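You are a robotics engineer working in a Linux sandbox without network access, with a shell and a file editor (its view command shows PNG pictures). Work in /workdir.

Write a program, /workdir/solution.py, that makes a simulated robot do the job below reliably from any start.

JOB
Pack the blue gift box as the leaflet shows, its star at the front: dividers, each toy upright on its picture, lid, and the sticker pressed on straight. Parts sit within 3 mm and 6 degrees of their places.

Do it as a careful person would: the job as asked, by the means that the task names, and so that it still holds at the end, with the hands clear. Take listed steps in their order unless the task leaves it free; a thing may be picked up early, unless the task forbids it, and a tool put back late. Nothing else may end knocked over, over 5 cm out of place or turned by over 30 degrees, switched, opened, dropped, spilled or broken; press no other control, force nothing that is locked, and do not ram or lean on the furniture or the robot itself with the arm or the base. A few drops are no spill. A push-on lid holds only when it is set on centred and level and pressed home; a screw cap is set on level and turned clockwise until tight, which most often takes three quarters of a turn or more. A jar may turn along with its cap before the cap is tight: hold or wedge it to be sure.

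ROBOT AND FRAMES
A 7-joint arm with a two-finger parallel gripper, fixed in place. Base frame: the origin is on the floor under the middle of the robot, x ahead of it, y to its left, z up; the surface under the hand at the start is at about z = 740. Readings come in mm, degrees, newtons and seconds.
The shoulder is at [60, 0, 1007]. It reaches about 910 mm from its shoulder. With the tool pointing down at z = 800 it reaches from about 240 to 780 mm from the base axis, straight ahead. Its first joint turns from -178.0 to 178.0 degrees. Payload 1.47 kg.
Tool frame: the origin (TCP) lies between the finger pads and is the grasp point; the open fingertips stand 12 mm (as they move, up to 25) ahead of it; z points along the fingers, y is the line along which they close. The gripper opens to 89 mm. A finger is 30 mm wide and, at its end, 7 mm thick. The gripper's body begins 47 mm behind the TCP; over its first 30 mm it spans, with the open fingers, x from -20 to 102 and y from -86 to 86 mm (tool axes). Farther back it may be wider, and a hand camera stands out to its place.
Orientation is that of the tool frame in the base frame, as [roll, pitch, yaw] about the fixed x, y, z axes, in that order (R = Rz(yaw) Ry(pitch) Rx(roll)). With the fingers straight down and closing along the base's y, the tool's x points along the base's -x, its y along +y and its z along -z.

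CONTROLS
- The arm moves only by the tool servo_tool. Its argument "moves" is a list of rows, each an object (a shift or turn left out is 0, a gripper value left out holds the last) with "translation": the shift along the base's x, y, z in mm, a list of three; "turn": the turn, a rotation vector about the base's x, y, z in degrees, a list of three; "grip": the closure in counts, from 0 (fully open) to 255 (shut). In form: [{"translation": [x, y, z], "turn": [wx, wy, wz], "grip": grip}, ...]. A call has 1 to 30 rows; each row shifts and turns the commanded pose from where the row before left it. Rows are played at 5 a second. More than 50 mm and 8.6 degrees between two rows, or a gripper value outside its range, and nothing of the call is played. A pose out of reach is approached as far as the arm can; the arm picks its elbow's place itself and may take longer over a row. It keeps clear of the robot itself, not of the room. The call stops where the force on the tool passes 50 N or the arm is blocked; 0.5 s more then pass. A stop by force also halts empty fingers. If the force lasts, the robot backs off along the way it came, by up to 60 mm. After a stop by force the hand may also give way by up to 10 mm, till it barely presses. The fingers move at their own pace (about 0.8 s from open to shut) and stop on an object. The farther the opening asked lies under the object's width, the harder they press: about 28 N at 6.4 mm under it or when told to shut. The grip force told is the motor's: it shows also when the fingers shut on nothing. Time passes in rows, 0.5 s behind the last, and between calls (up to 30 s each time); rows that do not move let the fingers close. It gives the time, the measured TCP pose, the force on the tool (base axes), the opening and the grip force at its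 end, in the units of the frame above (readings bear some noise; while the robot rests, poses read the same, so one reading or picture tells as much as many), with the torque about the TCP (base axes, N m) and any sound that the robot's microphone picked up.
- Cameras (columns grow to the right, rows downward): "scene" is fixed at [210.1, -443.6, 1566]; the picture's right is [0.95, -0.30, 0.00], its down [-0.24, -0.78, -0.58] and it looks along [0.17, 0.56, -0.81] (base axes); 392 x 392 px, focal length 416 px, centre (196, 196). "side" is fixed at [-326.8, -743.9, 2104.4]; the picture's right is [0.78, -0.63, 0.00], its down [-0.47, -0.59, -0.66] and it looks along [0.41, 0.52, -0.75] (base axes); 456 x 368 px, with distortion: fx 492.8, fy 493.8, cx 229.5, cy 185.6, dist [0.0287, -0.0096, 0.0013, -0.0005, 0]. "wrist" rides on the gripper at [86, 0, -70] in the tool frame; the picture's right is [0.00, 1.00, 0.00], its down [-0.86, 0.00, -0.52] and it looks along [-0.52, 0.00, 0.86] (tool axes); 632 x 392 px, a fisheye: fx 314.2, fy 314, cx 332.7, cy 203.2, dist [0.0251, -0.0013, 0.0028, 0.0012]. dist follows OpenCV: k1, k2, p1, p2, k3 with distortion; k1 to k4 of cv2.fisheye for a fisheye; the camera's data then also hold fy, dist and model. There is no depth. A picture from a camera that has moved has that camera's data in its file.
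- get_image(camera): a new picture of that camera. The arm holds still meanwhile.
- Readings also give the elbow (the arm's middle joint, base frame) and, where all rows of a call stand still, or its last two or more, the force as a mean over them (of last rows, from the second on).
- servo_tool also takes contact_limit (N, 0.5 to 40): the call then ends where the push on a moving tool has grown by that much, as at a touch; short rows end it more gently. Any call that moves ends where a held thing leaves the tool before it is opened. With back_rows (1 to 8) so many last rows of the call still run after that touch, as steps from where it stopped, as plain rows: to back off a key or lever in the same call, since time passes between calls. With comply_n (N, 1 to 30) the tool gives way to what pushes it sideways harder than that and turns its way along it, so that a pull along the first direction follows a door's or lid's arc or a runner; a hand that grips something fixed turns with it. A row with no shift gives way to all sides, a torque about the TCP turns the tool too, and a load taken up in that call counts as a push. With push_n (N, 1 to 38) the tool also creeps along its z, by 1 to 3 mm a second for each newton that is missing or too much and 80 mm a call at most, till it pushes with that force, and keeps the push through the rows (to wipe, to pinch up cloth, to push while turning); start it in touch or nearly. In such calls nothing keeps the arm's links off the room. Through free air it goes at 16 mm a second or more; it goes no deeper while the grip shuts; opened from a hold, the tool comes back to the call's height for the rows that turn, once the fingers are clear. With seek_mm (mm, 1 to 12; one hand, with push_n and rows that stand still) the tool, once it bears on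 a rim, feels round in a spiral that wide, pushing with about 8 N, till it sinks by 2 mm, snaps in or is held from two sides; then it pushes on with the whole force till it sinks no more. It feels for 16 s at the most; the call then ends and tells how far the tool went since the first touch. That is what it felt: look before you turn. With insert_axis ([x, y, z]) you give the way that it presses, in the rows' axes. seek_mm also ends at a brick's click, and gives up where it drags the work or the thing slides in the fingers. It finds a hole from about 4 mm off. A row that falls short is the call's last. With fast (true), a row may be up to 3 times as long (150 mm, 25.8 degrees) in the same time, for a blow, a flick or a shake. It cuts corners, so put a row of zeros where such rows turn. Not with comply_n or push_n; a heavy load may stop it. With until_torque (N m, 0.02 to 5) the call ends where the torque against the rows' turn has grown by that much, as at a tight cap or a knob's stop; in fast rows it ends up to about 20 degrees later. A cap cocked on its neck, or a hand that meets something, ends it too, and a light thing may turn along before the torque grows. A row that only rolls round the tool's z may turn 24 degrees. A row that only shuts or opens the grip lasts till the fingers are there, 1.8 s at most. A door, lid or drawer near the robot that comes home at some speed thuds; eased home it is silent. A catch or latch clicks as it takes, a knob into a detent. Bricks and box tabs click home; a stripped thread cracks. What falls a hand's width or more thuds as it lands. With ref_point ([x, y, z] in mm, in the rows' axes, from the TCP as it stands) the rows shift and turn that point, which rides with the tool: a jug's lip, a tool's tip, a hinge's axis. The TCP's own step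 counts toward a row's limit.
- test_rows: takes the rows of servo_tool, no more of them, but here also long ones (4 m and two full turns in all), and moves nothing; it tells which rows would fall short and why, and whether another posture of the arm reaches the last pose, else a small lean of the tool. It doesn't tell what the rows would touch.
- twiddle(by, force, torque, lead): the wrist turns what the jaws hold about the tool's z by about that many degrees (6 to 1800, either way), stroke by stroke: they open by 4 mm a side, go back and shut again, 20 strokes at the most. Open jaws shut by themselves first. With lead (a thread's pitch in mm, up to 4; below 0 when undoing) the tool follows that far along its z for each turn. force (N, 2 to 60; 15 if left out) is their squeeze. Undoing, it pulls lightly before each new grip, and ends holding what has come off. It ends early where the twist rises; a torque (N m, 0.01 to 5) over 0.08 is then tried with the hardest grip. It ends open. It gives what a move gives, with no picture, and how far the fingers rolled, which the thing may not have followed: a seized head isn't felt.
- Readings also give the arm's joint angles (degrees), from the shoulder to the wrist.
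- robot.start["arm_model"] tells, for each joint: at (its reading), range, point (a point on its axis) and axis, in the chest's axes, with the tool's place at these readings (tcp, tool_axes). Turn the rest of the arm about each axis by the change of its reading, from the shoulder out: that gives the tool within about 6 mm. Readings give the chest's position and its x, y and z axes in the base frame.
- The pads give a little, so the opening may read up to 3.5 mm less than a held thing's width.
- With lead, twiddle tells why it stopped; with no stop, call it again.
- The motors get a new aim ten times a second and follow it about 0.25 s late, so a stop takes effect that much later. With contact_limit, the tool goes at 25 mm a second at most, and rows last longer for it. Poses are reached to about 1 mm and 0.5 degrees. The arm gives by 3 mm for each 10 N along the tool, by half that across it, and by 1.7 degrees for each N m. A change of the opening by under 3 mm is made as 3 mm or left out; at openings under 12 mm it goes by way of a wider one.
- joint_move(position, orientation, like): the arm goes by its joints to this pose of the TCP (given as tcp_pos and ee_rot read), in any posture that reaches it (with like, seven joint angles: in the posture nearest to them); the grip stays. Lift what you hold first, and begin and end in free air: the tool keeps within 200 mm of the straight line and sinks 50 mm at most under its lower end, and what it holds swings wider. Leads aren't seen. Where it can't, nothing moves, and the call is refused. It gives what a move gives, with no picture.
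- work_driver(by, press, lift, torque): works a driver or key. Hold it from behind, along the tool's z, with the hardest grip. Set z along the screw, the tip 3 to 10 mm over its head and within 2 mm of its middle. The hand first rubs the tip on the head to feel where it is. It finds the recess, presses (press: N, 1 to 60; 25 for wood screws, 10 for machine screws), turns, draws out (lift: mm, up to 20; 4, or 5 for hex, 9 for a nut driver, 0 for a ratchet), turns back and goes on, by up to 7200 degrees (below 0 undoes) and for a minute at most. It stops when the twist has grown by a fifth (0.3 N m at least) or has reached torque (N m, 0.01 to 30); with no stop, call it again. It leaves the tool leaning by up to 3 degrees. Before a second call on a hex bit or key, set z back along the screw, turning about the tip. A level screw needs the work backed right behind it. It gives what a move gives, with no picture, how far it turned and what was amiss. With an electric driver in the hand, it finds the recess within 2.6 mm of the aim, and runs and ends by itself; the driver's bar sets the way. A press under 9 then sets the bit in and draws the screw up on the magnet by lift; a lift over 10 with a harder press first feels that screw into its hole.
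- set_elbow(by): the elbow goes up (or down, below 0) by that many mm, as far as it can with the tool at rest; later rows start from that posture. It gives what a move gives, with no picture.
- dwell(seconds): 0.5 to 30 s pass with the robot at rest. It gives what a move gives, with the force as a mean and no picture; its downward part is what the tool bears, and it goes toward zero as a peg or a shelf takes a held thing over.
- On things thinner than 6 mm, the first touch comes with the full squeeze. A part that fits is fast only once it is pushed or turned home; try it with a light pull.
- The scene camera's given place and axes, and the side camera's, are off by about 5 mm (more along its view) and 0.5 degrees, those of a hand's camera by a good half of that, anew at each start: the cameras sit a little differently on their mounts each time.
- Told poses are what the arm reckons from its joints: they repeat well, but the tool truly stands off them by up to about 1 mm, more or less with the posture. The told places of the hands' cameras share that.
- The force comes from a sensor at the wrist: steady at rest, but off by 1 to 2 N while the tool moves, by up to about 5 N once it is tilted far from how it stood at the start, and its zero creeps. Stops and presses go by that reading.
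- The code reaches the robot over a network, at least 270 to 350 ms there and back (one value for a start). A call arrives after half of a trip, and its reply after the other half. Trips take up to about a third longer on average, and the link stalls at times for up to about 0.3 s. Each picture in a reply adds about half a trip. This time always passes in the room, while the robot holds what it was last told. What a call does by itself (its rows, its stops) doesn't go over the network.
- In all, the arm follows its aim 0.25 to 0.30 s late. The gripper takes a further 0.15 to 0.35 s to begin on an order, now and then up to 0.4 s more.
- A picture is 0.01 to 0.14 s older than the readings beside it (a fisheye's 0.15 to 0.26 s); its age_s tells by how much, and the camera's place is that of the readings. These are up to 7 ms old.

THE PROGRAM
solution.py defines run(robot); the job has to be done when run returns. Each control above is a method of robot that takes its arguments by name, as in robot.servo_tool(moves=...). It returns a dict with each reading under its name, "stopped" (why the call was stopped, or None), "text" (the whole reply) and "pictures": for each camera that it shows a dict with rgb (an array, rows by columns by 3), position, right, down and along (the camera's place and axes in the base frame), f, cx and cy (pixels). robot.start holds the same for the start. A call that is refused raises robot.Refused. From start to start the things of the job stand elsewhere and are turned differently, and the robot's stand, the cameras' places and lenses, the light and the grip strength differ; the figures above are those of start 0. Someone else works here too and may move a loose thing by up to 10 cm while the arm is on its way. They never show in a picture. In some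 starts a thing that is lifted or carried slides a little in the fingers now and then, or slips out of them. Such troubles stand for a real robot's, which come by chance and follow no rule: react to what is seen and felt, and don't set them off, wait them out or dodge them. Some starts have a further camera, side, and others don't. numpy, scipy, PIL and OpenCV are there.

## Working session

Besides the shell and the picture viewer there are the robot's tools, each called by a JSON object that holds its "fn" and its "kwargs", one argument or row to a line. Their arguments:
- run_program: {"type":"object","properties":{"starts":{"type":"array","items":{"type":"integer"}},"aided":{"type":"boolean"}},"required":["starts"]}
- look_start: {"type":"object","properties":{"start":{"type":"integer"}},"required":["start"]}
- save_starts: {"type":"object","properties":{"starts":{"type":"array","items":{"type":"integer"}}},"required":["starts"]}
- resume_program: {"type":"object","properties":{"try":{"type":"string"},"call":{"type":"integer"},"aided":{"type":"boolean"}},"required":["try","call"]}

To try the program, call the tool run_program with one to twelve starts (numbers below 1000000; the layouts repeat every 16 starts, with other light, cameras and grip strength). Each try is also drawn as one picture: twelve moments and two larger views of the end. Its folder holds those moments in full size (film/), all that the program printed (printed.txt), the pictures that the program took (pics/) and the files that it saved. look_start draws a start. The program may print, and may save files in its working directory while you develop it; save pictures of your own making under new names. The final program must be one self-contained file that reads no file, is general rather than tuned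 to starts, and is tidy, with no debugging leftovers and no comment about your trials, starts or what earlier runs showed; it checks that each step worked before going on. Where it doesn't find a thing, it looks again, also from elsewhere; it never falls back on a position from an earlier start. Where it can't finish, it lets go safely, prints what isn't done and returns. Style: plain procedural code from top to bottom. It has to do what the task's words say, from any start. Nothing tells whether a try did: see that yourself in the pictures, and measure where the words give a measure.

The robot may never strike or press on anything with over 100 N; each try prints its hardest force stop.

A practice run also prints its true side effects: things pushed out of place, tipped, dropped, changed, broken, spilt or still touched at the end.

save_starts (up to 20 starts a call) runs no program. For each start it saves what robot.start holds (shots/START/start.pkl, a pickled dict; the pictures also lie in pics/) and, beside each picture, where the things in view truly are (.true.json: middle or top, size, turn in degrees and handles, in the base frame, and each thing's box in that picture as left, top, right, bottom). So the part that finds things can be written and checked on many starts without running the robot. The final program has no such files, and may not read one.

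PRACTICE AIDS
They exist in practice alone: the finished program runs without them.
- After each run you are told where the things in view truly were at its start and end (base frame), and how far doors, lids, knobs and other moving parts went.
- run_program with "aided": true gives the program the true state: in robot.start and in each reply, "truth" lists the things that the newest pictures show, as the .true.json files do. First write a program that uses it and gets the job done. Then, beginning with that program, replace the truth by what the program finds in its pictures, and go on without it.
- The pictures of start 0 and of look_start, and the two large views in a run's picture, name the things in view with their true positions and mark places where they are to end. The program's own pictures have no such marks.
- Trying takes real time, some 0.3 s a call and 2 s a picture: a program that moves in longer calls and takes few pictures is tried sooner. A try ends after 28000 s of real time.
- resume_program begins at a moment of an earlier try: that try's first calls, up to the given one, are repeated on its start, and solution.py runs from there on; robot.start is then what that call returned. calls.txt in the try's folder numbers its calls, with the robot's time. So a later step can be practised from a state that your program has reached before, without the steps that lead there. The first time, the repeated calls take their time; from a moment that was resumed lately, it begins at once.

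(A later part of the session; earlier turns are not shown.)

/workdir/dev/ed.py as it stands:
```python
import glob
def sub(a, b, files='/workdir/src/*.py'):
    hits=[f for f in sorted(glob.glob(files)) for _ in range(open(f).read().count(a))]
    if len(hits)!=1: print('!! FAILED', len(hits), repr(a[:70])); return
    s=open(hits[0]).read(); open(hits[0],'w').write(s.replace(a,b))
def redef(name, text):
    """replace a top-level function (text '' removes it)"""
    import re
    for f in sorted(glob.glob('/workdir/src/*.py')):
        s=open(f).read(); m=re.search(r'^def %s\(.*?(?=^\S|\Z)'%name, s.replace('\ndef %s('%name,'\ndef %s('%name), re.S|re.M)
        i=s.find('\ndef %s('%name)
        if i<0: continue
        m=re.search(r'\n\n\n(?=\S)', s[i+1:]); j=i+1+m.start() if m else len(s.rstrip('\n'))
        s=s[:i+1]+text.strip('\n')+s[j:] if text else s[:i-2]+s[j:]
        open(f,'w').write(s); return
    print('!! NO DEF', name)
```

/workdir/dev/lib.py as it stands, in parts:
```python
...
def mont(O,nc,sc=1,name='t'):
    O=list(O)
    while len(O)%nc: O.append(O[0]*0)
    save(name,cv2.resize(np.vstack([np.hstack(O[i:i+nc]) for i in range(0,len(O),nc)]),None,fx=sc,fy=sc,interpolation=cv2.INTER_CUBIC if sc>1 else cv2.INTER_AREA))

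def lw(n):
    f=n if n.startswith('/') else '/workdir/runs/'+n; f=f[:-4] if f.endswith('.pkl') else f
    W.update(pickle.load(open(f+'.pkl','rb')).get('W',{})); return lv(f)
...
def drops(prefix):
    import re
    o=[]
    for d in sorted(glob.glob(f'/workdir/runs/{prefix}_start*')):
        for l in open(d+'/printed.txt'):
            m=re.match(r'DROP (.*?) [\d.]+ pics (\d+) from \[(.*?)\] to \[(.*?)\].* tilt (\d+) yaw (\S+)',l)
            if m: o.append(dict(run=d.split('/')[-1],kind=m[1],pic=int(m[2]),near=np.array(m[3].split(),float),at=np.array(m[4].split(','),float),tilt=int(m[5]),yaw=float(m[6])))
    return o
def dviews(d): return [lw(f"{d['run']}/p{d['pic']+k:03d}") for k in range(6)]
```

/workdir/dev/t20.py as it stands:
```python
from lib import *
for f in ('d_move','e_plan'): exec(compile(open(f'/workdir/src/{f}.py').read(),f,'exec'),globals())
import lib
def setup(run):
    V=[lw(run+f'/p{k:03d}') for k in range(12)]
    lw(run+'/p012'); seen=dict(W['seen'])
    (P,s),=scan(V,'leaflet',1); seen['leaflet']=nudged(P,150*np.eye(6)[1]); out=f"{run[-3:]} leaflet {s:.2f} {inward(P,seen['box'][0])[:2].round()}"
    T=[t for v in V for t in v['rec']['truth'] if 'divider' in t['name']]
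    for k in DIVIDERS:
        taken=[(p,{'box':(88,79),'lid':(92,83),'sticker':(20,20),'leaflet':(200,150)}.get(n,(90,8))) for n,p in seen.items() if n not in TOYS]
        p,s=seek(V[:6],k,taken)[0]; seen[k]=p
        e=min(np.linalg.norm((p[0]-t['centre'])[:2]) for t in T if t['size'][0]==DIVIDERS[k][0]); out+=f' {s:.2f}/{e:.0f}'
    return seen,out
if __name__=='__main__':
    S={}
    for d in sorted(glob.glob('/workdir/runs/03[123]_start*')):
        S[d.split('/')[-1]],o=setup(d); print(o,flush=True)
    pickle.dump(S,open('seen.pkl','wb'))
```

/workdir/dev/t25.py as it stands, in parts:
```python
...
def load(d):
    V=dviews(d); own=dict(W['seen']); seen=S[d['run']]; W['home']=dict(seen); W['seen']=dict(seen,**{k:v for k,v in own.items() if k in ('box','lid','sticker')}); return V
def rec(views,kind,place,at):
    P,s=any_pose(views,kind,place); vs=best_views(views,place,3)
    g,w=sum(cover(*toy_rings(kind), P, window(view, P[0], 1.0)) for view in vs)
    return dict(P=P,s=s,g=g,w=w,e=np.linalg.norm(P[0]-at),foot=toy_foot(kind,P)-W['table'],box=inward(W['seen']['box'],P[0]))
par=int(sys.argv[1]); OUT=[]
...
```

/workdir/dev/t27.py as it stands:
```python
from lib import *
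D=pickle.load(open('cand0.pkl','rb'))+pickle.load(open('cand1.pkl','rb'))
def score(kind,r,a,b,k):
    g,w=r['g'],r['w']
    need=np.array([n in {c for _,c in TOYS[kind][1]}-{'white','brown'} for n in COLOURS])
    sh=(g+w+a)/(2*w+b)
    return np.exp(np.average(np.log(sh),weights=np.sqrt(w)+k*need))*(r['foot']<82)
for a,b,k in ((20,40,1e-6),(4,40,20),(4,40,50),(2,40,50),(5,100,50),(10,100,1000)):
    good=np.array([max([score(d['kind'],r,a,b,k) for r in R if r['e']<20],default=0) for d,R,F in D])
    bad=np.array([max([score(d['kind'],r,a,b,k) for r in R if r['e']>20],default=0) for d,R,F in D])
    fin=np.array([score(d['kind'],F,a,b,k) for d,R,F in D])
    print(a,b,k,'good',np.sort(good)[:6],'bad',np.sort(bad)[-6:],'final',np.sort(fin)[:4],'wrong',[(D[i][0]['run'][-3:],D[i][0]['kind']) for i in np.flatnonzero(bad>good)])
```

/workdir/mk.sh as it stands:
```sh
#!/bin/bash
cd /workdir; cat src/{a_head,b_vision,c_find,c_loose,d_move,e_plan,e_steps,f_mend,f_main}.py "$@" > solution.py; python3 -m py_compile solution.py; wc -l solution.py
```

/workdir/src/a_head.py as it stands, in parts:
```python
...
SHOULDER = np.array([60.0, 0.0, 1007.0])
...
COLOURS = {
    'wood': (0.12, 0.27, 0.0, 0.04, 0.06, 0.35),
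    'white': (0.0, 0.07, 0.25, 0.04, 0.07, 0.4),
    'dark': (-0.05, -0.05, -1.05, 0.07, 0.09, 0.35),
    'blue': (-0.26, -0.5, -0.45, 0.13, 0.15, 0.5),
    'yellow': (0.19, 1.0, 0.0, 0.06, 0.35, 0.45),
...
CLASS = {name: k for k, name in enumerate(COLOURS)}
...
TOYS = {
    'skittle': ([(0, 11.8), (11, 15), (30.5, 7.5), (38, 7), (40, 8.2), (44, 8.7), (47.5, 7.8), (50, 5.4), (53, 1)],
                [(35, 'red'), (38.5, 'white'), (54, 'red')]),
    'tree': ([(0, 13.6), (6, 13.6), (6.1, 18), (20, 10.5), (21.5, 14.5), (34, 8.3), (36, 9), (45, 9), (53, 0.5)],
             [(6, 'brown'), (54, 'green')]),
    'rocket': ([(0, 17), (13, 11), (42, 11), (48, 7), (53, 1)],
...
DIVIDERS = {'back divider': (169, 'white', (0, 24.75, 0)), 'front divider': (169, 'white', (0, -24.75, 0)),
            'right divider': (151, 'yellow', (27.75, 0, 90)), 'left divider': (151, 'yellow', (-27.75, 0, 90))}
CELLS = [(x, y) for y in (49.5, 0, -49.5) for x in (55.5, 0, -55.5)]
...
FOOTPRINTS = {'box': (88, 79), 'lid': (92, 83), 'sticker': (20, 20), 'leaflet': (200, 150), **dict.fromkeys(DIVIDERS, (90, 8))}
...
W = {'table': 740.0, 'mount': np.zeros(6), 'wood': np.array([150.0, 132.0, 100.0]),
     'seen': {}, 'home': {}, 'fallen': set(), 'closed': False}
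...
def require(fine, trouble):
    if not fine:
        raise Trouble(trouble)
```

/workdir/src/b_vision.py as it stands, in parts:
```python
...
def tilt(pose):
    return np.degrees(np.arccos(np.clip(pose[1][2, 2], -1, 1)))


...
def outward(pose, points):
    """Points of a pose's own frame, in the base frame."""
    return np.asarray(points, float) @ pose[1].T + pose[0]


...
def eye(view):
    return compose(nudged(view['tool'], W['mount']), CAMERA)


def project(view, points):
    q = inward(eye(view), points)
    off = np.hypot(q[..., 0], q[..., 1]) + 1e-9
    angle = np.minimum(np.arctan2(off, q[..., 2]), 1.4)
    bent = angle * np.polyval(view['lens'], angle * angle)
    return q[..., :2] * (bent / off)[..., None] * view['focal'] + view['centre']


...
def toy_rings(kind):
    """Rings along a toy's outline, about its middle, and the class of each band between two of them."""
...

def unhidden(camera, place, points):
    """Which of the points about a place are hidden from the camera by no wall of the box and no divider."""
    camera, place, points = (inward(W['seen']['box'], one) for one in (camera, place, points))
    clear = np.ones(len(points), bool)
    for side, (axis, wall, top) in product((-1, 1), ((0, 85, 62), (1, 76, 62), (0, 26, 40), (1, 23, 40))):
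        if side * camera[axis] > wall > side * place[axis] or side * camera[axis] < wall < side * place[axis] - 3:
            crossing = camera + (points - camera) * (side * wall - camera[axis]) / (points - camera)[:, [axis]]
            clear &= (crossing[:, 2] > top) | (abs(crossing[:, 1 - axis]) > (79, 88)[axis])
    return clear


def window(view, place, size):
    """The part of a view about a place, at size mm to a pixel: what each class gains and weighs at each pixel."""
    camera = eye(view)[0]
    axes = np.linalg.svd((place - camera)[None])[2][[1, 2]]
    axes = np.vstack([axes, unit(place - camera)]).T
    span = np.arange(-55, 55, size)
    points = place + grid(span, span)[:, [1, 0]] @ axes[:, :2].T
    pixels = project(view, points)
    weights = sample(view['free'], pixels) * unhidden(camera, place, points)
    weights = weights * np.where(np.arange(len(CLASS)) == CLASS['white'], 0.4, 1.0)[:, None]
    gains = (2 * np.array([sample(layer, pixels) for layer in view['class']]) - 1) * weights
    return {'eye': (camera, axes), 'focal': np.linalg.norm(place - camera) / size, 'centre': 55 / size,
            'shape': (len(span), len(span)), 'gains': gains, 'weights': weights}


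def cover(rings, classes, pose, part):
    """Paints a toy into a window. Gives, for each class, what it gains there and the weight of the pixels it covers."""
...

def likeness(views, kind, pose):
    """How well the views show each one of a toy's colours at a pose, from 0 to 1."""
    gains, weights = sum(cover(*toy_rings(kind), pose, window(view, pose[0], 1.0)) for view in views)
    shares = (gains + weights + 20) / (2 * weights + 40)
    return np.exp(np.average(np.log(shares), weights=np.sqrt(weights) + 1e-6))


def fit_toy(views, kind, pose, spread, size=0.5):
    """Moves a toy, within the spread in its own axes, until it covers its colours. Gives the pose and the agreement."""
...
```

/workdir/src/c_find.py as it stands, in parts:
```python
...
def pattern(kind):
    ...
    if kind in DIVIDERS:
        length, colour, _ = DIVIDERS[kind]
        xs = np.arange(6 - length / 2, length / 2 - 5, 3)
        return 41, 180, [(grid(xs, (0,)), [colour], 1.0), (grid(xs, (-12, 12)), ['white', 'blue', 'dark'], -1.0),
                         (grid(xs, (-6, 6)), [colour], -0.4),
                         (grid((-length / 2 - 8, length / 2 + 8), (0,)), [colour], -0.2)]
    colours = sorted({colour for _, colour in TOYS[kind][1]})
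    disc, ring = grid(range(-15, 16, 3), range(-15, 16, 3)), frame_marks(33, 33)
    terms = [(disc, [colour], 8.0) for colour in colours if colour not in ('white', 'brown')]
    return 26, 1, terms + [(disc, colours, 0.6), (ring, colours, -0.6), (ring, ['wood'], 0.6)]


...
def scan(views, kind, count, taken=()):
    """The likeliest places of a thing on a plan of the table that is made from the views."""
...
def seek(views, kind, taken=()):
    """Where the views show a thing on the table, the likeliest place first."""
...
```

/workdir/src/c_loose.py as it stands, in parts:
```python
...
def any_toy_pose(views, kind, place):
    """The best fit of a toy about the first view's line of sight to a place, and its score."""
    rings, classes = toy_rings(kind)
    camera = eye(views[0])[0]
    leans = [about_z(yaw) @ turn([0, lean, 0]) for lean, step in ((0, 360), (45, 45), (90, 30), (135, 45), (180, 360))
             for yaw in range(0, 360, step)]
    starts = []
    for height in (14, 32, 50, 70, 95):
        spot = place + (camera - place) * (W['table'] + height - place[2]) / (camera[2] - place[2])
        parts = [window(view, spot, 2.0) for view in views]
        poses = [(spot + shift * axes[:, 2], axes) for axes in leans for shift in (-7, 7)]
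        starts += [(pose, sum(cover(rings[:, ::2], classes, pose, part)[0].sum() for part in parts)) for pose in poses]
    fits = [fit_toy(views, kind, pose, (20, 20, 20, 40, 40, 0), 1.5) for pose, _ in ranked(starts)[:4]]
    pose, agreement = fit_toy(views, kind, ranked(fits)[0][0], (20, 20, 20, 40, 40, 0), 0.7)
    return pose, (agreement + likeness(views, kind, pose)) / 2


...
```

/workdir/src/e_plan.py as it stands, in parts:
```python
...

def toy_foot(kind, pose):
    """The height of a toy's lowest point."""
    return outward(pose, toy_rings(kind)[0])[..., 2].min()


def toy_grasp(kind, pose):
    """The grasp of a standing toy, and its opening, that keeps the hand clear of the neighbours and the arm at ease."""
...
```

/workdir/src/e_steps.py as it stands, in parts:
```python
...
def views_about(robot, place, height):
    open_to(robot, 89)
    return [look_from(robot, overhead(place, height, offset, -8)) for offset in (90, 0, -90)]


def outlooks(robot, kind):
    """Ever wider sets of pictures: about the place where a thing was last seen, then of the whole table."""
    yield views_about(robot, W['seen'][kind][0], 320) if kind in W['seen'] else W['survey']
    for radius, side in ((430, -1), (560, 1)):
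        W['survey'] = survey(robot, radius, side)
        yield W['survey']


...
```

```bash
cd /workdir/dev; cat >> t27.py <<'E'
from t20 import *
S=pickle.load(open('seen.pkl','rb'))
O=[]
for d,R,F in D:
    k=d['kind']
    r=max([r for r in R if r['e']>20],key=lambda r:score(k,r,4,40,20))
    if score(k,r,4,40,20)>0.5: print('bad',d['run'][-3:],k,f"{score(k,r,4,40,20):.2f} s {r['s']:.2f}",r['box'].round(),round(tilt(r['P'])),round(r['foot']),'e',round(r['e']))
    if score(k,F,4,40,20)<0.62: print('  weak',d['run'][-3:],k,d['tilt'],f"{score(k,F,4,40,20):.2f} s {F['s']:.2f}",F['box'].round(),round(tilt(F['P'])),{n:(int(F['g'][i]),int(F['w'][i])) for n,i in CLASS.items() if F['w'][i]>0})
    if k=='lighthouse':
        V=dviews(d)
        for v in V:
            c=project(v,d['at']).astype(int); x0,y0=np.clip(c[0]-50,0,632-100),np.clip(c[1]-50,0,392-100)
            im=cv2.resize(v['raw'][y0:y0+100,x0:x0+100],None,fx=2.4,fy=2.4,interpolation=cv2.INTER_CUBIC); O.append(im)
        print(d['run'],[(round(r['e']),round(score(k,r,4,40,20),2)) for r in R[:7]], d['near'],d['at'])
mont(O,6,1)
E
python3 t27.py | tail -n +7
```

```text
bad 212 skittle 0.58 s 0.39 [-50.  46.  27.] 17 -1 e 78
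  weak 212 lighthouse 0 0.57 s 0.50 [47.  5. 32.] 0 {'white': (80, 504), 'dark': (729, 1013), 'yellow': (36, 167), 'red': (-98, 354)}
033_start212 [(87, np.float64(0.16)), (225, np.float64(0.0)), (278, np.float64(0.2)), (142, np.float64(0.2)), (129, np.float64(0.18)), (203, np.float64(0.27)), (4, np.float64(0.22))] [236. 527. 760.] [258. 502. 770.]
bad 213 skittle 0.55 s 0.33 [-60.  42.  32.] 23 3 e 92
033_start213 [(2, np.float64(0.4)), (150, np.float64(0.19)), (156, np.float64(0.18)), (33, np.float64(0.13)), (282, np.float64(0.0)), (197, np.float64(0.19)), (154, np.float64(0.16))] [455. 234. 760.] [474. 150. 753.]
bad 213 tower 0.76 s 0.70 [ -21. -329.   40.] 170 14 e 61
bad 214 bell 0.69 s 0.55 [107. 121.  11.] 108 -1 e 25
bad 215 skittle 0.68 s 0.72 [-44. 106.  32.] 26 4 e 22
033_start215 [(367, np.float64(0.15)), (106, np.float64(0.22)), (125, np.float64(0.2)), (173, np.float64(0.12)), (100, np.float64(0.22)), (128, np.float64(0.1)), (127, np.float64(0.1))] [387.  79. 760.] [277. 120. 753.]
bad 216 skittle 0.53 s 0.33 [398.  28.  33.] 150 10 e 458
  weak 216 lighthouse 97 0.41 s 0.61 [149.   7.  13.] 98 {'white': (750, 1095), 'dark': (-181, 191), 'yellow': (357, 466), 'red': (518, 659)}
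033_start216 [(3, np.float64(0.6)), (242, np.float64(0.04)), (302, np.float64(0.16)), (221, np.float64(0.19)), (163, np.float64(0.0)), (3, np.float64(0.6)), (86, np.float64(0.2))] [503. 235. 760.] [499. 132. 753.]
bad 212 tree 0.57 s 0.38 [ 2. 31. 16.] 92 -1 e 154
bad 213 bell 0.53 s 0.31 [-56.  -7.  10.] 105 -1 e 135
bad 214 skittle 0.56 s 0.41 [-51.  40.  25.] 3 -1 e 157
033_start214 [(84, np.float64(0.07)), (2, np.float64(0.42)), (253, np.float64(0.0)), (186, np.float64(0.16)), (296, np.float64(0.17)), (180, np.float64(0.16)), (137, np.float64(0.18))] [532. 208. 760.] [545. 126. 753.]
bad 214 tower 0.51 s 0.27 [ 65. -36.  22.] 69 -1 e 95
bad 215 tower 0.59 s 0.41 [ 60. -52.  27.] 9 -1 e 228
bad 216 tree 0.51 s 0.27 [-0. 47. 25.] 1 -1 e 50
bad 216 bell 0.62 s 0.39 [-30. -26.  17.] 124 0 e 215
```

View /workdir/v/t.png

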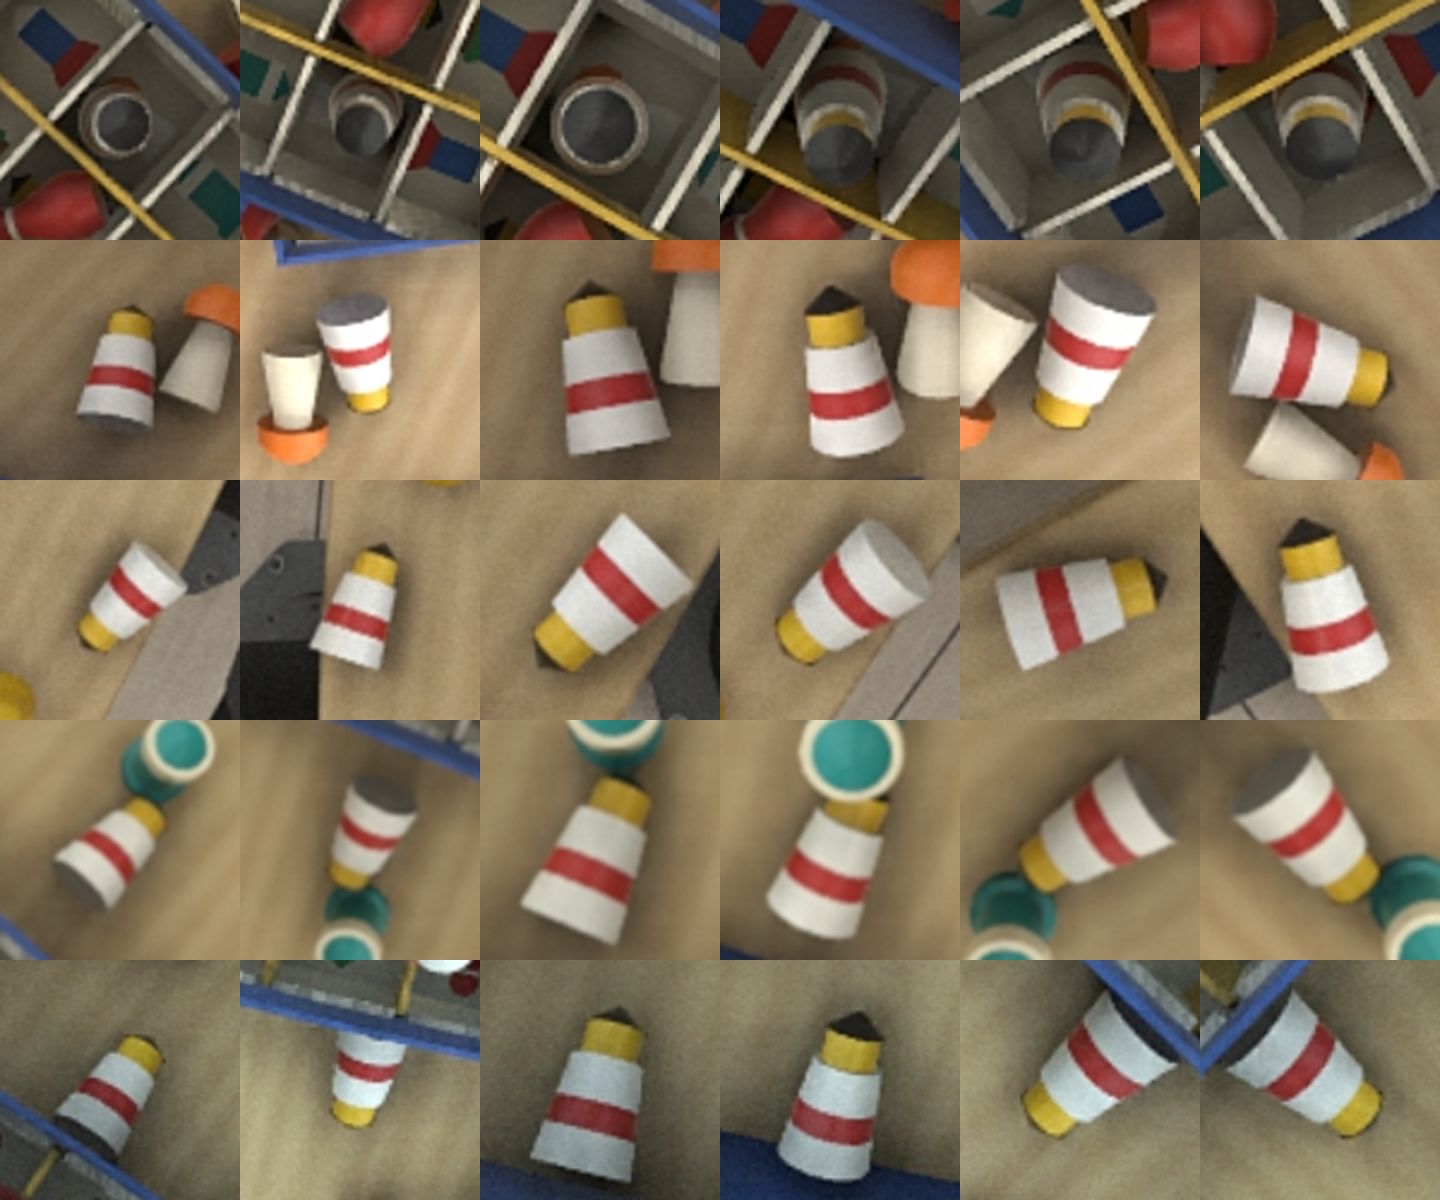

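```bash
cd /workdir/dev; cat > t27.py <<'E'
from lib import *
D=pickle.load(open('cand0.pkl','rb'))+pickle.load(open('cand1.pkl','rb'))
def like(kind,r,a,b,k):
    g,w=r['g'],r['w']
    need=np.array([n in {c for _,c in TOYS[kind][1]}-{'white','brown','dark'} for n in COLOURS])
    return np.exp(np.average(np.log((g+w+a)/(2*w+b)),weights=np.sqrt(w)+k*need))
def score(kind,r,mode,*p):
    ag=max(2*r['s']-like(kind,r,20,40,1e-6),0); l=like(kind,r,*p)
    return [(ag+l)/2,np.sqrt(ag*l),ag**(1/3)*l**(2/3)][mode]*(r['foot']<82)
for p in [(m,*q) for m in range(3) for q in ((4,40,20),(2,40,50),(1,40,100))]:
    good=np.array([max([score(d['kind'],r,*p) for r in R if r['e']<26],default=0) for d,R,F in D])
    bad=np.array([max([score(d['kind'],r,*p) for r in R if r['e']>26 and (d['run'][-3:],d['kind'])!=('213','tower')],default=0) for d,R,F in D])
    fin=np.array([score(d['kind'],F,*p) for d,R,F in D])
    print(p,'good',np.sort(good)[:5],'bad',np.sort(bad)[-5:],'final',np.sort(fin)[:4],'wrong',[(D[i][0]['run'][-3:],D[i][0]['kind']) for i in np.flatnonzero(bad>good)])
E
python3 t27.py
```

```text
(0, 4, 40, 20) good [0.   0.3  0.5  0.51 0.64] bad [0.46 0.47 0.5  0.53 0.56] final [0.46 0.58 0.61 0.66] wrong [('212', 'lighthouse'), ('213', 'drum'), ('215', 'lighthouse')]
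(0, 2, 40, 50) good [0.   0.25 0.47 0.51 0.65] bad [0.44 0.44 0.44 0.45 0.51] final [0.44 0.57 0.64 0.66] wrong [('212', 'lighthouse'), ('215', 'lighthouse')]
(0, 1, 40, 100) good [0.   0.23 0.46 0.51 0.63] bad [0.41 0.45 0.46 0.46 0.48] final [0.43 0.57 0.66 0.67] wrong [('212', 'lighthouse'), ('215', 'lighthouse')]
(1, 4, 40, 20) good [0.   0.27 0.49 0.5  0.64] bad [0.44 0.44 0.46 0.49 0.53] final [0.46 0.57 0.61 0.66] wrong [('212', 'lighthouse'), ('213', 'drum'), ('215', 'lighthouse')]
(1, 2, 40, 50) good [0.   0.19 0.47 0.49 0.64] bad [0.4  0.4  0.41 0.42 0.42] final [0.44 0.57 0.64 0.66] wrong [('212', 'lighthouse'), ('215', 'lighthouse')]
(1, 1, 40, 100) good [0.   0.14 0.46 0.49 0.63] bad [0.37 0.4  0.4  0.43 0.44] final [0.43 0.56 0.66 0.67] wrong [('212', 'lighthouse'), ('215', 'lighthouse')]
(2, 4, 40, 20) good [0.   0.24 0.51 0.54 0.64] bad [0.44 0.45 0.46 0.48 0.51] final [0.48 0.61 0.61 0.69] wrong [('212', 'lighthouse'), ('213', 'drum'), ('215', 'lighthouse')]
(2, 2, 40, 50) good [0.   0.15 0.47 0.54 0.63] bad [0.42 0.43 0.46 0.47 0.48] final [0.46 0.6  0.65 0.69] wrong [('212', 'lighthouse'), ('215', 'lighthouse')]
(2, 1, 40, 100) good [0.   0.1  0.45 0.54 0.62] bad [0.43 0.43 0.47 0.48 0.49] final [0.44 0.59 0.69 0.69] wrong [('212', 'lighthouse'), ('215', 'lighthouse')]
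```

```bash
cd /workdir/dev; cat > e2.py <<'E'
from ed import *
redef('likeness','''def main_colours(kind):
    return sorted({colour for _, colour in TOYS[kind][1]} - {'white', 'brown', 'dark'})


def likeness(views, kind, pose):
    """How well the views show each one of a toy's colours at a pose, from 0 to 1."""
    gains, weights = sum(cover(*toy_rings(kind), pose, window(view, pose[0], 1.0)) for view in views)
    shares = (gains + weights + 2) / (2 * weights + 40)
    return np.exp(np.average(np.log(shares), weights=np.sqrt(weights) + 40 * np.isin(list(CLASS), main_colours(kind))))
''')
sub("for colour in colours if colour not in ('white', 'brown')]","for colour in main_colours(kind)]")
sub('''    return pose, (agreement + likeness(views, kind, pose)) / 2
''','''    return pose, np.sqrt(max(agreement, 0.05) * likeness(views, kind, pose)) * (toy_foot(kind, pose) < W['table'] + 82)
''')
redef('toy_foot','')
sub('''def window(view, place, size):''','''def window(view, place, size):''')
sub('''def unhidden(camera''','''def toy_foot(kind, pose):
    """The height of a toy's lowest point."""
    return outward(pose, toy_rings(kind)[0])[..., 2].min()


def unhidden(camera''')
redef('search','''def likely_places(views, kind):
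    """Where to look for a fallen thing: where the views show its colours, where it was last, and in the empty cells."""
    leaflet = [(W['seen']['leaflet'], FOOTPRINTS['leaflet'])]
    places = [pose[0] for pose, _ in scan(views, kind, 6 if kind in TOYS else 2, leaflet)]
    if kind in W['seen']:
        places.append(W['seen'][kind][0])
    if kind in TOYS:
        others = [pose[0] for name, pose in W['seen'].items() if name in TOYS and name != kind]
        cells = outward(W['seen']['box'], [(x, y, 30) for x, y in CELLS])
        places += [cell for cell in cells if all(np.linalg.norm(cell - other) > 20 for other in others)]
    return places


def search(robot, kind):
    """Finds a toy, a divider or the lid, however it lies."""
    found = []
    for views in outlooks(robot, kind):
        tried = []
        for guess, score in ranked(any_pose(views, kind, place) for place in likely_places(views, kind)):
            new = all(np.linalg.norm(guess[0] - place) > 20 for place in tried)
            if new and len(tried) < 3 and score > 0.12 and np.linalg.norm(guess[0] - SHOULDER) < 820:
                tried.append(guess[0])
                found = ranked(found + [any_pose(views_about(robot, guess[0], 240), kind, guess[0])])
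                if found[0][1] > 0.55:
                    return found[0][0]
    require(found and found[0][1] > 0.38, f'the {kind} was not found')
    return found[0][0]
''')
E
python3 e2.py; cat > t28.py <<'E'
from t20 import *
S=pickle.load(open('seen.pkl','rb'))
def load(d):
    V=dviews(d); own=dict(W['seen']); seen=S[d['run']]; W['home']=dict(seen); W['seen']=dict(seen,**{k:v for k,v in own.items() if k in ('box','lid','sticker')}); return V
leaf=lambda:[(W['seen']['leaflet'], FOOTPRINTS['leaflet'])]
print([ (d['kind'][:4],[i for i,(p,_) in enumerate(scan(load(d)[:3],d['kind'],10,leaf())) if np.linalg.norm((p[0]-d['at'])[:2])<30][:1]) for d in drops('033')])
# survey: toys found at home
for run in sorted(S):
    V=[lw(run+f'/p{k:03d}') for k in range(6)]; lw(run+'/p012'); W['seen']['leaflet']=S[run]['leaflet']
    T={t['name'][7:]:t['centre'] for v in V for t in v['rec']['truth'] if 'wooden' in t['name']}
    fp=[(pose, FOOTPRINTS[name]) for name, pose in W['seen'].items() if name in FOOTPRINTS]
    f=seek(V,'lighthouse',fp); print(run[-3:],[(round(np.linalg.norm((p[0]-T['lighthouse'])[:2])),round(float(s),2)) for p,s in f],end='; ')
E
time python3 t28.py
```

```text
[('rock', [0]), ('tree', [0]), ('skit', [5]), ('toad', [0]), ('ligh', []), ('bell', [0]), ('cupc', [0]), ('drum', [0]), ('rock', [0]), ('tree', [0]), ('skit', [1]), ('toad', [0]), ('ligh', [1]), ('bell', [0]), ('towe', [0]), ('cupc', [1]), ('drum', [0]), ('rock', []), ('tree', [0]), ('skit', [0]), ('toad', [0]), ('ligh', [1]), ('bell', [0]), ('towe', [0]), ('cupc', [0]), ('drum', [0]), ('rock', [0]), ('tree', [0]), ('skit', [1]), ('toad', [0]), ('ligh', [0]), ('towe', [0]), ('cupc', [0]), ('drum', [2]), ('rock', [0]), ('tree', [0]), ('skit', [0]), ('toad', [0]), ('ligh', [0]), ('bell', [0]), ('towe',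 [0]), ('drum', [0])]
200 [(2, 0.83), (238, 0.39)]; 201 [(2, 0.81), (344, 0.51), (651, 0.31)]; 202 [(4, 0.8), (181, 0.4), (613, 0.39)]; 203 [(4, 0.88), (3, 0.67)]; 204 [(0, 0.83)]; 205 [(2, 0.76), (360, 0.31)]; 206 [(1, 0.77), (219, 0.4)]; 207 [(1, 0.65), (253, 0.52), (203, 0.31)]; 208 [(2, 0.78)]; 209 [(4, 0.82)]; 210 [(160, 0.53), (359, 0.38)]; 211 [(3, 0.88), (3, 0.63), (171, 0.5)]; 212 [(0, 0.64), (104, 0.4), (431, 0.4)]; 213 [(4, 0.83)]; 214 [(2, 0.79), (2, 0.58), (315, 0.39)]; 215 [(1, 0.82), (167, 0.54)]; 216 [(2, 0.74), (241, 0.38)]; 
real	1m14.101s
user	1m12.091s
sys	0m2.155s
```

```bash
cd /workdir/dev; cat > t29.py <<'E'
from t24 import *
M={}
import random; random.seed(0); random.shuffle(D); n={}
for run,p,kind,t,cam in D:
    if t is None or t['tilt']>3 or np.linalg.norm(cam[:2]-t['centre'][:2])>8 or t['foot_top_z'][0]>742: continue
    n[kind]=n.get(kind,0)+1
    if n[kind]>5: continue
    v=lw(f'{run}/{p}'); cam=eye(v)[0]; pose=(np.array([cam[0],cam[1],766.]),np.eye(3))
    for k in TOYS: M.setdefault((kind,k),[]).append(fit_toy([v],k,pose,(15,15,0,0,0,0))[1])
print(' '*11,' '.join(k[:5].ljust(5) for k in TOYS))
for a in TOYS: print(a.ljust(11),' '.join(f"{(min if a==b else max)(M[a,b]):5.2f}" for b in TOYS))
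from t20 import *
S=pickle.load(open('seen.pkl','rb')); run='032_start210' if '032_start210' in S else [r for r in S if r.endswith('210')][0]
V=[lw(run+f'/p{k:03d}') for k in range(6)]; lw(run+'/p012'); T={t['name'][7:]:t['centre'] for v in V for t in v['rec']['truth'] if 'wooden' in t['name']}; print(T, W['seen']['lighthouse'][0])
O=[]
for v in V:
    im=v['raw'].copy(); cv2.circle(im,tuple(project(v,np.array(T['lighthouse'])).astype(int)),30,(0,255,0)); O.append(im)
mont(O,3,0.7)
E
python3 t29.py
```

```text
            skitt tree  rocke bell  light toads drum  cupca tower
skittle      0.84 -1.00 -0.27 -0.94 -0.83 -0.97 -0.32 -0.77 -0.87
tree        -1.00  0.96 -1.00 -0.97 -0.99 -1.00 -0.98 -1.00 -0.99
rocket      -0.49 -1.00  0.79 -0.95 -0.67 -0.97 -0.32 -0.91 -0.85
bell        -0.99 -1.00 -0.99  0.83 -1.00 -0.99 -0.57 -1.00 -1.00
lighthouse  -0.98 -1.00 -0.80 -0.95  0.50 -1.00 -0.75 -1.00 -0.86
toadstool   -0.99 -1.00 -1.00 -0.96 -1.00  0.91 -0.97 -1.00 -1.00
drum        -1.00 -1.00 -0.13 -0.69 -0.67 -1.00  0.85 -1.00 -0.66
cupcake     -0.68 -1.00 -0.73 -0.96 -0.95 -1.00 -0.97  0.87 -1.00
tower       -1.00 -1.00 -0.80 -0.98 -0.79 -1.00 -0.61 -1.00  0.87
{'skittle': [481.0, 356.0, 766.0], 'tree': [306.0, 380.0, 766.0], 'rocket': [424.0, 163.0, 766.0], 'bell': [421.0, 558.0, 766.0], 'lighthouse': [311.0, 671.0, 766.0], 'toadstool': [479.0, 261.0, 766.0], 'drum': [376.0, 477.0, 763.0], 'cupcake': [340.0, 301.0, 766.0], 'tower': [510.0, 153.0, 766.0]} [395.  543.5 766.1]
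```

View /workdir/v/t.png

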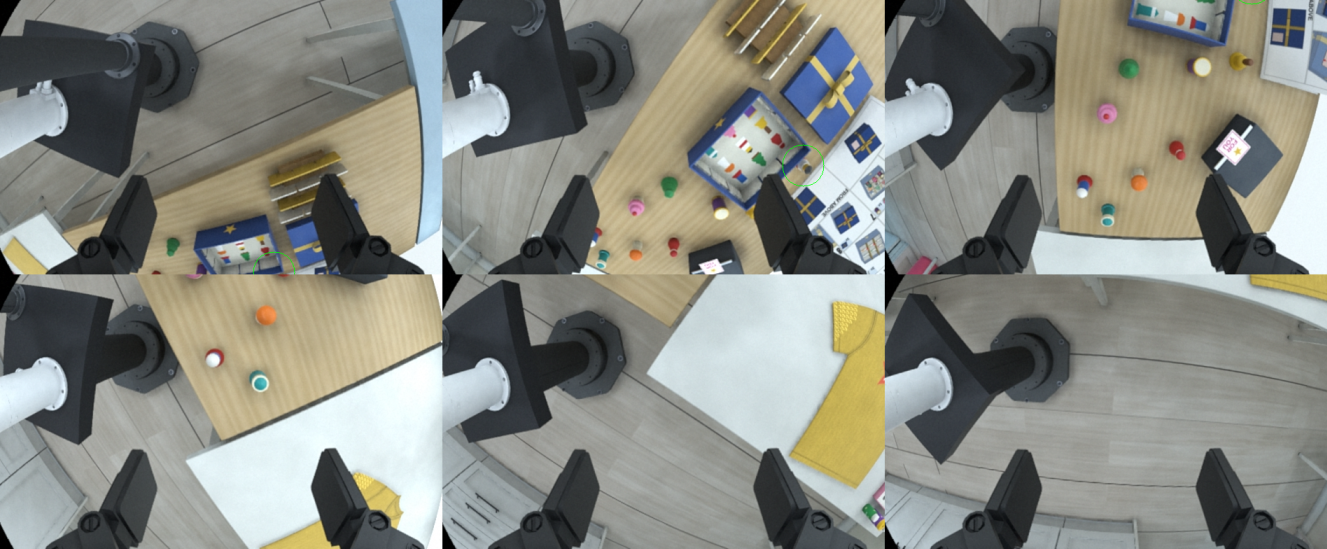

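```bash
cd /workdir/dev; cat > t30.py <<'E'
from t20 import *
S=pickle.load(open('seen.pkl','rb'))
def footprints(kind): return [(pose, FOOTPRINTS[name]) for name, pose in W['seen'].items() if name in FOOTPRINTS and name != kind]
for run in sorted(S)[int(sys.argv[1])::2]:
    V=[lw(run+f'/p{k:03d}') for k in range(12)]; lw(run+'/p012'); box=W['seen']['box']
    T=[t for v in V for t in v['rec']['truth']]
    for vs in (V[:6],V):
        W['seen']={'box':box,'leaflet':S[run]['leaflet']}; o=''
        for kind in ['lid','sticker',*TOYS,*DIVIDERS]:
            found = [(pose, score - max(np.linalg.norm(pose[0] - box[0]) - 500, 0) / 1000) for pose, score in seek(vs, kind, footprints(kind))]
            if not found: o+=' none'; continue
            W['seen'][kind],s=ranked(found)[0]
            nm=('long' if DIVIDERS[kind][0]>160 else 'short') if kind in DIVIDERS else kind
            e=min(np.linalg.norm((W['seen'][kind][0]-t['centre'])[:2]) for t in T if nm in t['name'])
            o+=f" {s:.1f}/{e:.0f}"
        print(run[-3:],len(vs),o.replace('0.','.'),flush=True)
E
(OMP_NUM_THREADS=1 python3 t30.py 0 > o0.txt 2>&1 & OMP_NUM_THREADS=1 python3 t30.py 1 > o1.txt 2>&1; wait); cat o0.txt o1.txt
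```

```text
200 6  .8/1 .9/3 1.0/1 1.1/1 1.0/3 1.1/3 .8/2 1.1/2 .8/3 1.1/2 1.0/1 .7/8 .6/1 .7/3 .7/9
200 12  .9/2 .9/3 1.1/2 1.2/1 1.0/3 1.1/3 .8/2 1.1/3 .8/3 1.1/2 1.1/1 .6/8 .5/1 .6/9 .6/4
202 6  .8/2 .8/1 .9/1 1.1/1 1.0/4 1.1/1 .8/4 1.1/0 .7/3 1.1/0 1.0/2 .6/3 .6/1 .7/4 .6/4
202 12  .9/2 .9/1 .9/1 1.1/1 1.0/2 1.1/1 1.0/2 1.1/0 .9/1 1.1/0 1.0/2 .6/3 .5/1 .6/4 .6/4
204 6  .9/1 .9/0 1.0/1 1.1/1 1.0/3 1.1/2 .8/0 1.1/2 .9/2 1.0/1 1.0/1 .7/4 .6/7 .7/5 .6/5
204 12  .9/1 .9/0 1.0/1 1.1/2 1.0/3 1.1/2 1.0/1 1.1/2 .8/2 1.0/0 1.0/1 .6/7 .6/4 .6/8 .6/13
206 6  .7/2 .6/0 1.1/1 1.2/2 1.0/2 1.1/1 .8/1 1.1/2 .9/0 1.0/2 1.0/1 .7/3 .6/9 .7/3 .6/4
206 12  .9/2 .8/0 1.0/1 1.1/2 1.1/0 1.1/1 .8/3 1.1/1 .9/0 1.1/1 1.1/2 .6/3 .5/2 .7/3 .5/4
208 6  .8/1 .9/1 1.1/2 1.1/1 1.0/2 1.1/2 .8/2 .9/2 .7/1 1.0/1 1.0/0 .7/1 .6/2 .7/4 .7/3
208 12  .9/2 .9/1 1.1/2 1.1/2 1.1/4 1.1/0 .8/2 .9/4 .8/2 1.0/1 1.0/0 .7/1 .6/1 .7/4 .6/4
210 6  .8/1 .8/1 1.0/1 1.1/1 1.0/1 1.1/1 .5/160 1.1/1 .7/1 1.0/0 1.0/0 .6/6 .5/8 .7/6 .7/3
210 12  .8/1 .8/1 1.0/1 1.1/1 1.0/1 1.1/1 .8/2 1.1/1 .6/1 1.0/0 1.0/0 .6/2 .5/3 .5/3 .2/1060
212 6  .8/1 .9/1 1.0/1 1.1/2 1.0/1 1.0/2 .6/0 1.0/2 .9/0 1.0/2 1.0/1 .7/4 .6/3 .6/4 .6/2
212 12  .8/1 .9/1 1.0/1 1.1/1 1.0/1 1.0/1 .6/1 1.0/2 1.0/2 1.1/2 1.0/1 .6/4 .5/3 .6/4 .2/1055
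214 6  .9/3 .9/2 1.1/0 1.1/1 .8/2 1.1/0 .8/2 1.1/1 .8/1 .9/5 1.1/2 .7/6 .6/4 .7/13 .6/5
214 12  .9/3 .9/2 1.0/2 1.1/1 .9/2 1.1/2 .8/2 1.1/4 .8/1 1.1/2 1.0/2 .6/6 .5/4 .7/3 .2/1169
216 6  .8/2 .9/2 1.0/1 1.1/2 1.0/1 1.1/2 .7/2 1.1/2 .8/3 1.0/2 1.0/1 .7/5 .7/6 .7/4 .7/3
216 12  .9/3 .9/2 1.1/2 1.1/1 1.0/2 1.1/2 .7/2 1.1/2 .8/3 1.0/2 1.0/1 .6/5 .5/6 .6/4 .6/3
201 6  .8/1 .9/2 1.1/1 1.1/0 1.0/1 1.1/2 .8/2 1.1/0 .8/2 1.1/1 1.1/2 .7/0 .6/2 .7/3 .6/2
201 12  .9/1 .9/3 1.1/1 1.1/1 1.0/1 1.1/0 1.0/2 1.1/0 .9/0 1.1/1 1.0/2 .7/0 .6/4 .6/1 .6/2
203 6  .9/1 .9/1 1.1/1 1.1/2 1.0/2 1.1/2 .9/4 1.1/2 .9/3 1.1/0 1.0/1 .6/4 .6/6 .6/2 .6/3
203 12  .8/1 .9/1 1.0/2 1.1/2 1.0/2 1.1/2 1.0/3 1.1/2 1.0/3 1.1/0 1.0/1 .6/4 .5/6 .6/2 .2/1101
205 6  .8/1 .8/0 1.1/0 1.1/0 1.0/1 1.1/1 .8/2 1.1/1 .8/0 1.1/0 1.0/1 .7/7 .6/2 .7/6 .6/6
205 12  .8/1 .9/4 1.1/0 1.1/0 1.1/3 1.1/1 .8/1 1.1/1 1.0/3 1.1/0 1.0/2 .6/7 .5/2 .6/1 .6/3
207 6  .9/1 .9/1 1.1/1 1.1/1 1.0/1 1.1/2 .6/1 1.1/0 .9/0 1.1/1 1.1/0 .7/2 .7/8 .7/4 .6/5
207 12  .8/1 .9/1 1.0/1 1.1/1 1.1/1 1.1/2 .7/1 1.1/0 .8/0 1.1/1 1.1/0 .6/1 .6/5 .7/4 .6/5
209 6  .8/1 .9/1 1.1/1 1.1/1 .9/2 1.1/2 .8/4 1.1/1 .9/2 1.1/2 1.0/2 .8/3 .6/6 .7/3 .7/3
209 12  .9/1 .9/1 1.1/0 1.1/1 .9/2 1.1/2 .8/4 1.1/3 .9/2 1.1/2 1.1/0 .7/3 .6/6 .7/3 .6/3
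211 6  .9/1 .9/2 1.0/1 1.1/1 1.0/0 1.1/3 .9/3 1.1/1 .9/2 1.1/1 1.0/0 .6/1 .6/3 .7/4 .6/4
211 12  .9/1 .9/2 1.0/1 1.1/1 1.1/1 1.1/3 .9/5 1.1/1 1.0/3 1.0/2 1.0/2 .5/5 .5/3 .6/8 .2/1013
213 6  .8/2 .9/2 1.1/2 1.2/1 1.0/2 1.1/2 .8/4 1.1/2 .9/2 1.1/1 1.0/0 .6/5 .6/4 .6/3 .6/4
213 12  .9/2 .9/2 1.0/2 1.1/0 1.0/2 1.1/2 .8/4 1.1/2 .8/2 1.0/1 1.0/0 .5/8 .4/2 .2/1130 .2/1120
215 6  .9/4 .9/3 1.0/3 1.1/2 1.0/3 1.1/1 .8/1 1.1/1 .8/3 1.1/2 1.0/2 .7/2 .6/3 .7/4 .7/2
215 12  .9/3 .9/3 1.1/3 1.1/2 1.0/2 1.1/0 .9/1 1.1/1 .9/1 1.1/2 1.0/2 .6/4 .4/3 .7/4 .6/2
```

```bash
cd /workdir/dev; cat > e3.py <<'E'
from ed import *
sub('''        found = [(pose, score - max(np.linalg.norm(pose[0] - box[0]) - 500, 0) / 1000)
                 for pose, score in seek(W['survey'], kind, footprints(kind))]
''','''        found = [(pose, score - max(np.linalg.norm(pose[0] - box[0]) - 500, 0) / 1000)
                 for pose, score in seek(W['survey'] + (views if kind in TOYS else []), kind, footprints(kind))]
''')
E
python3 e3.py; cd ..; ./mk.sh dev/dbg.py
```

```text
1814 solution.py
```

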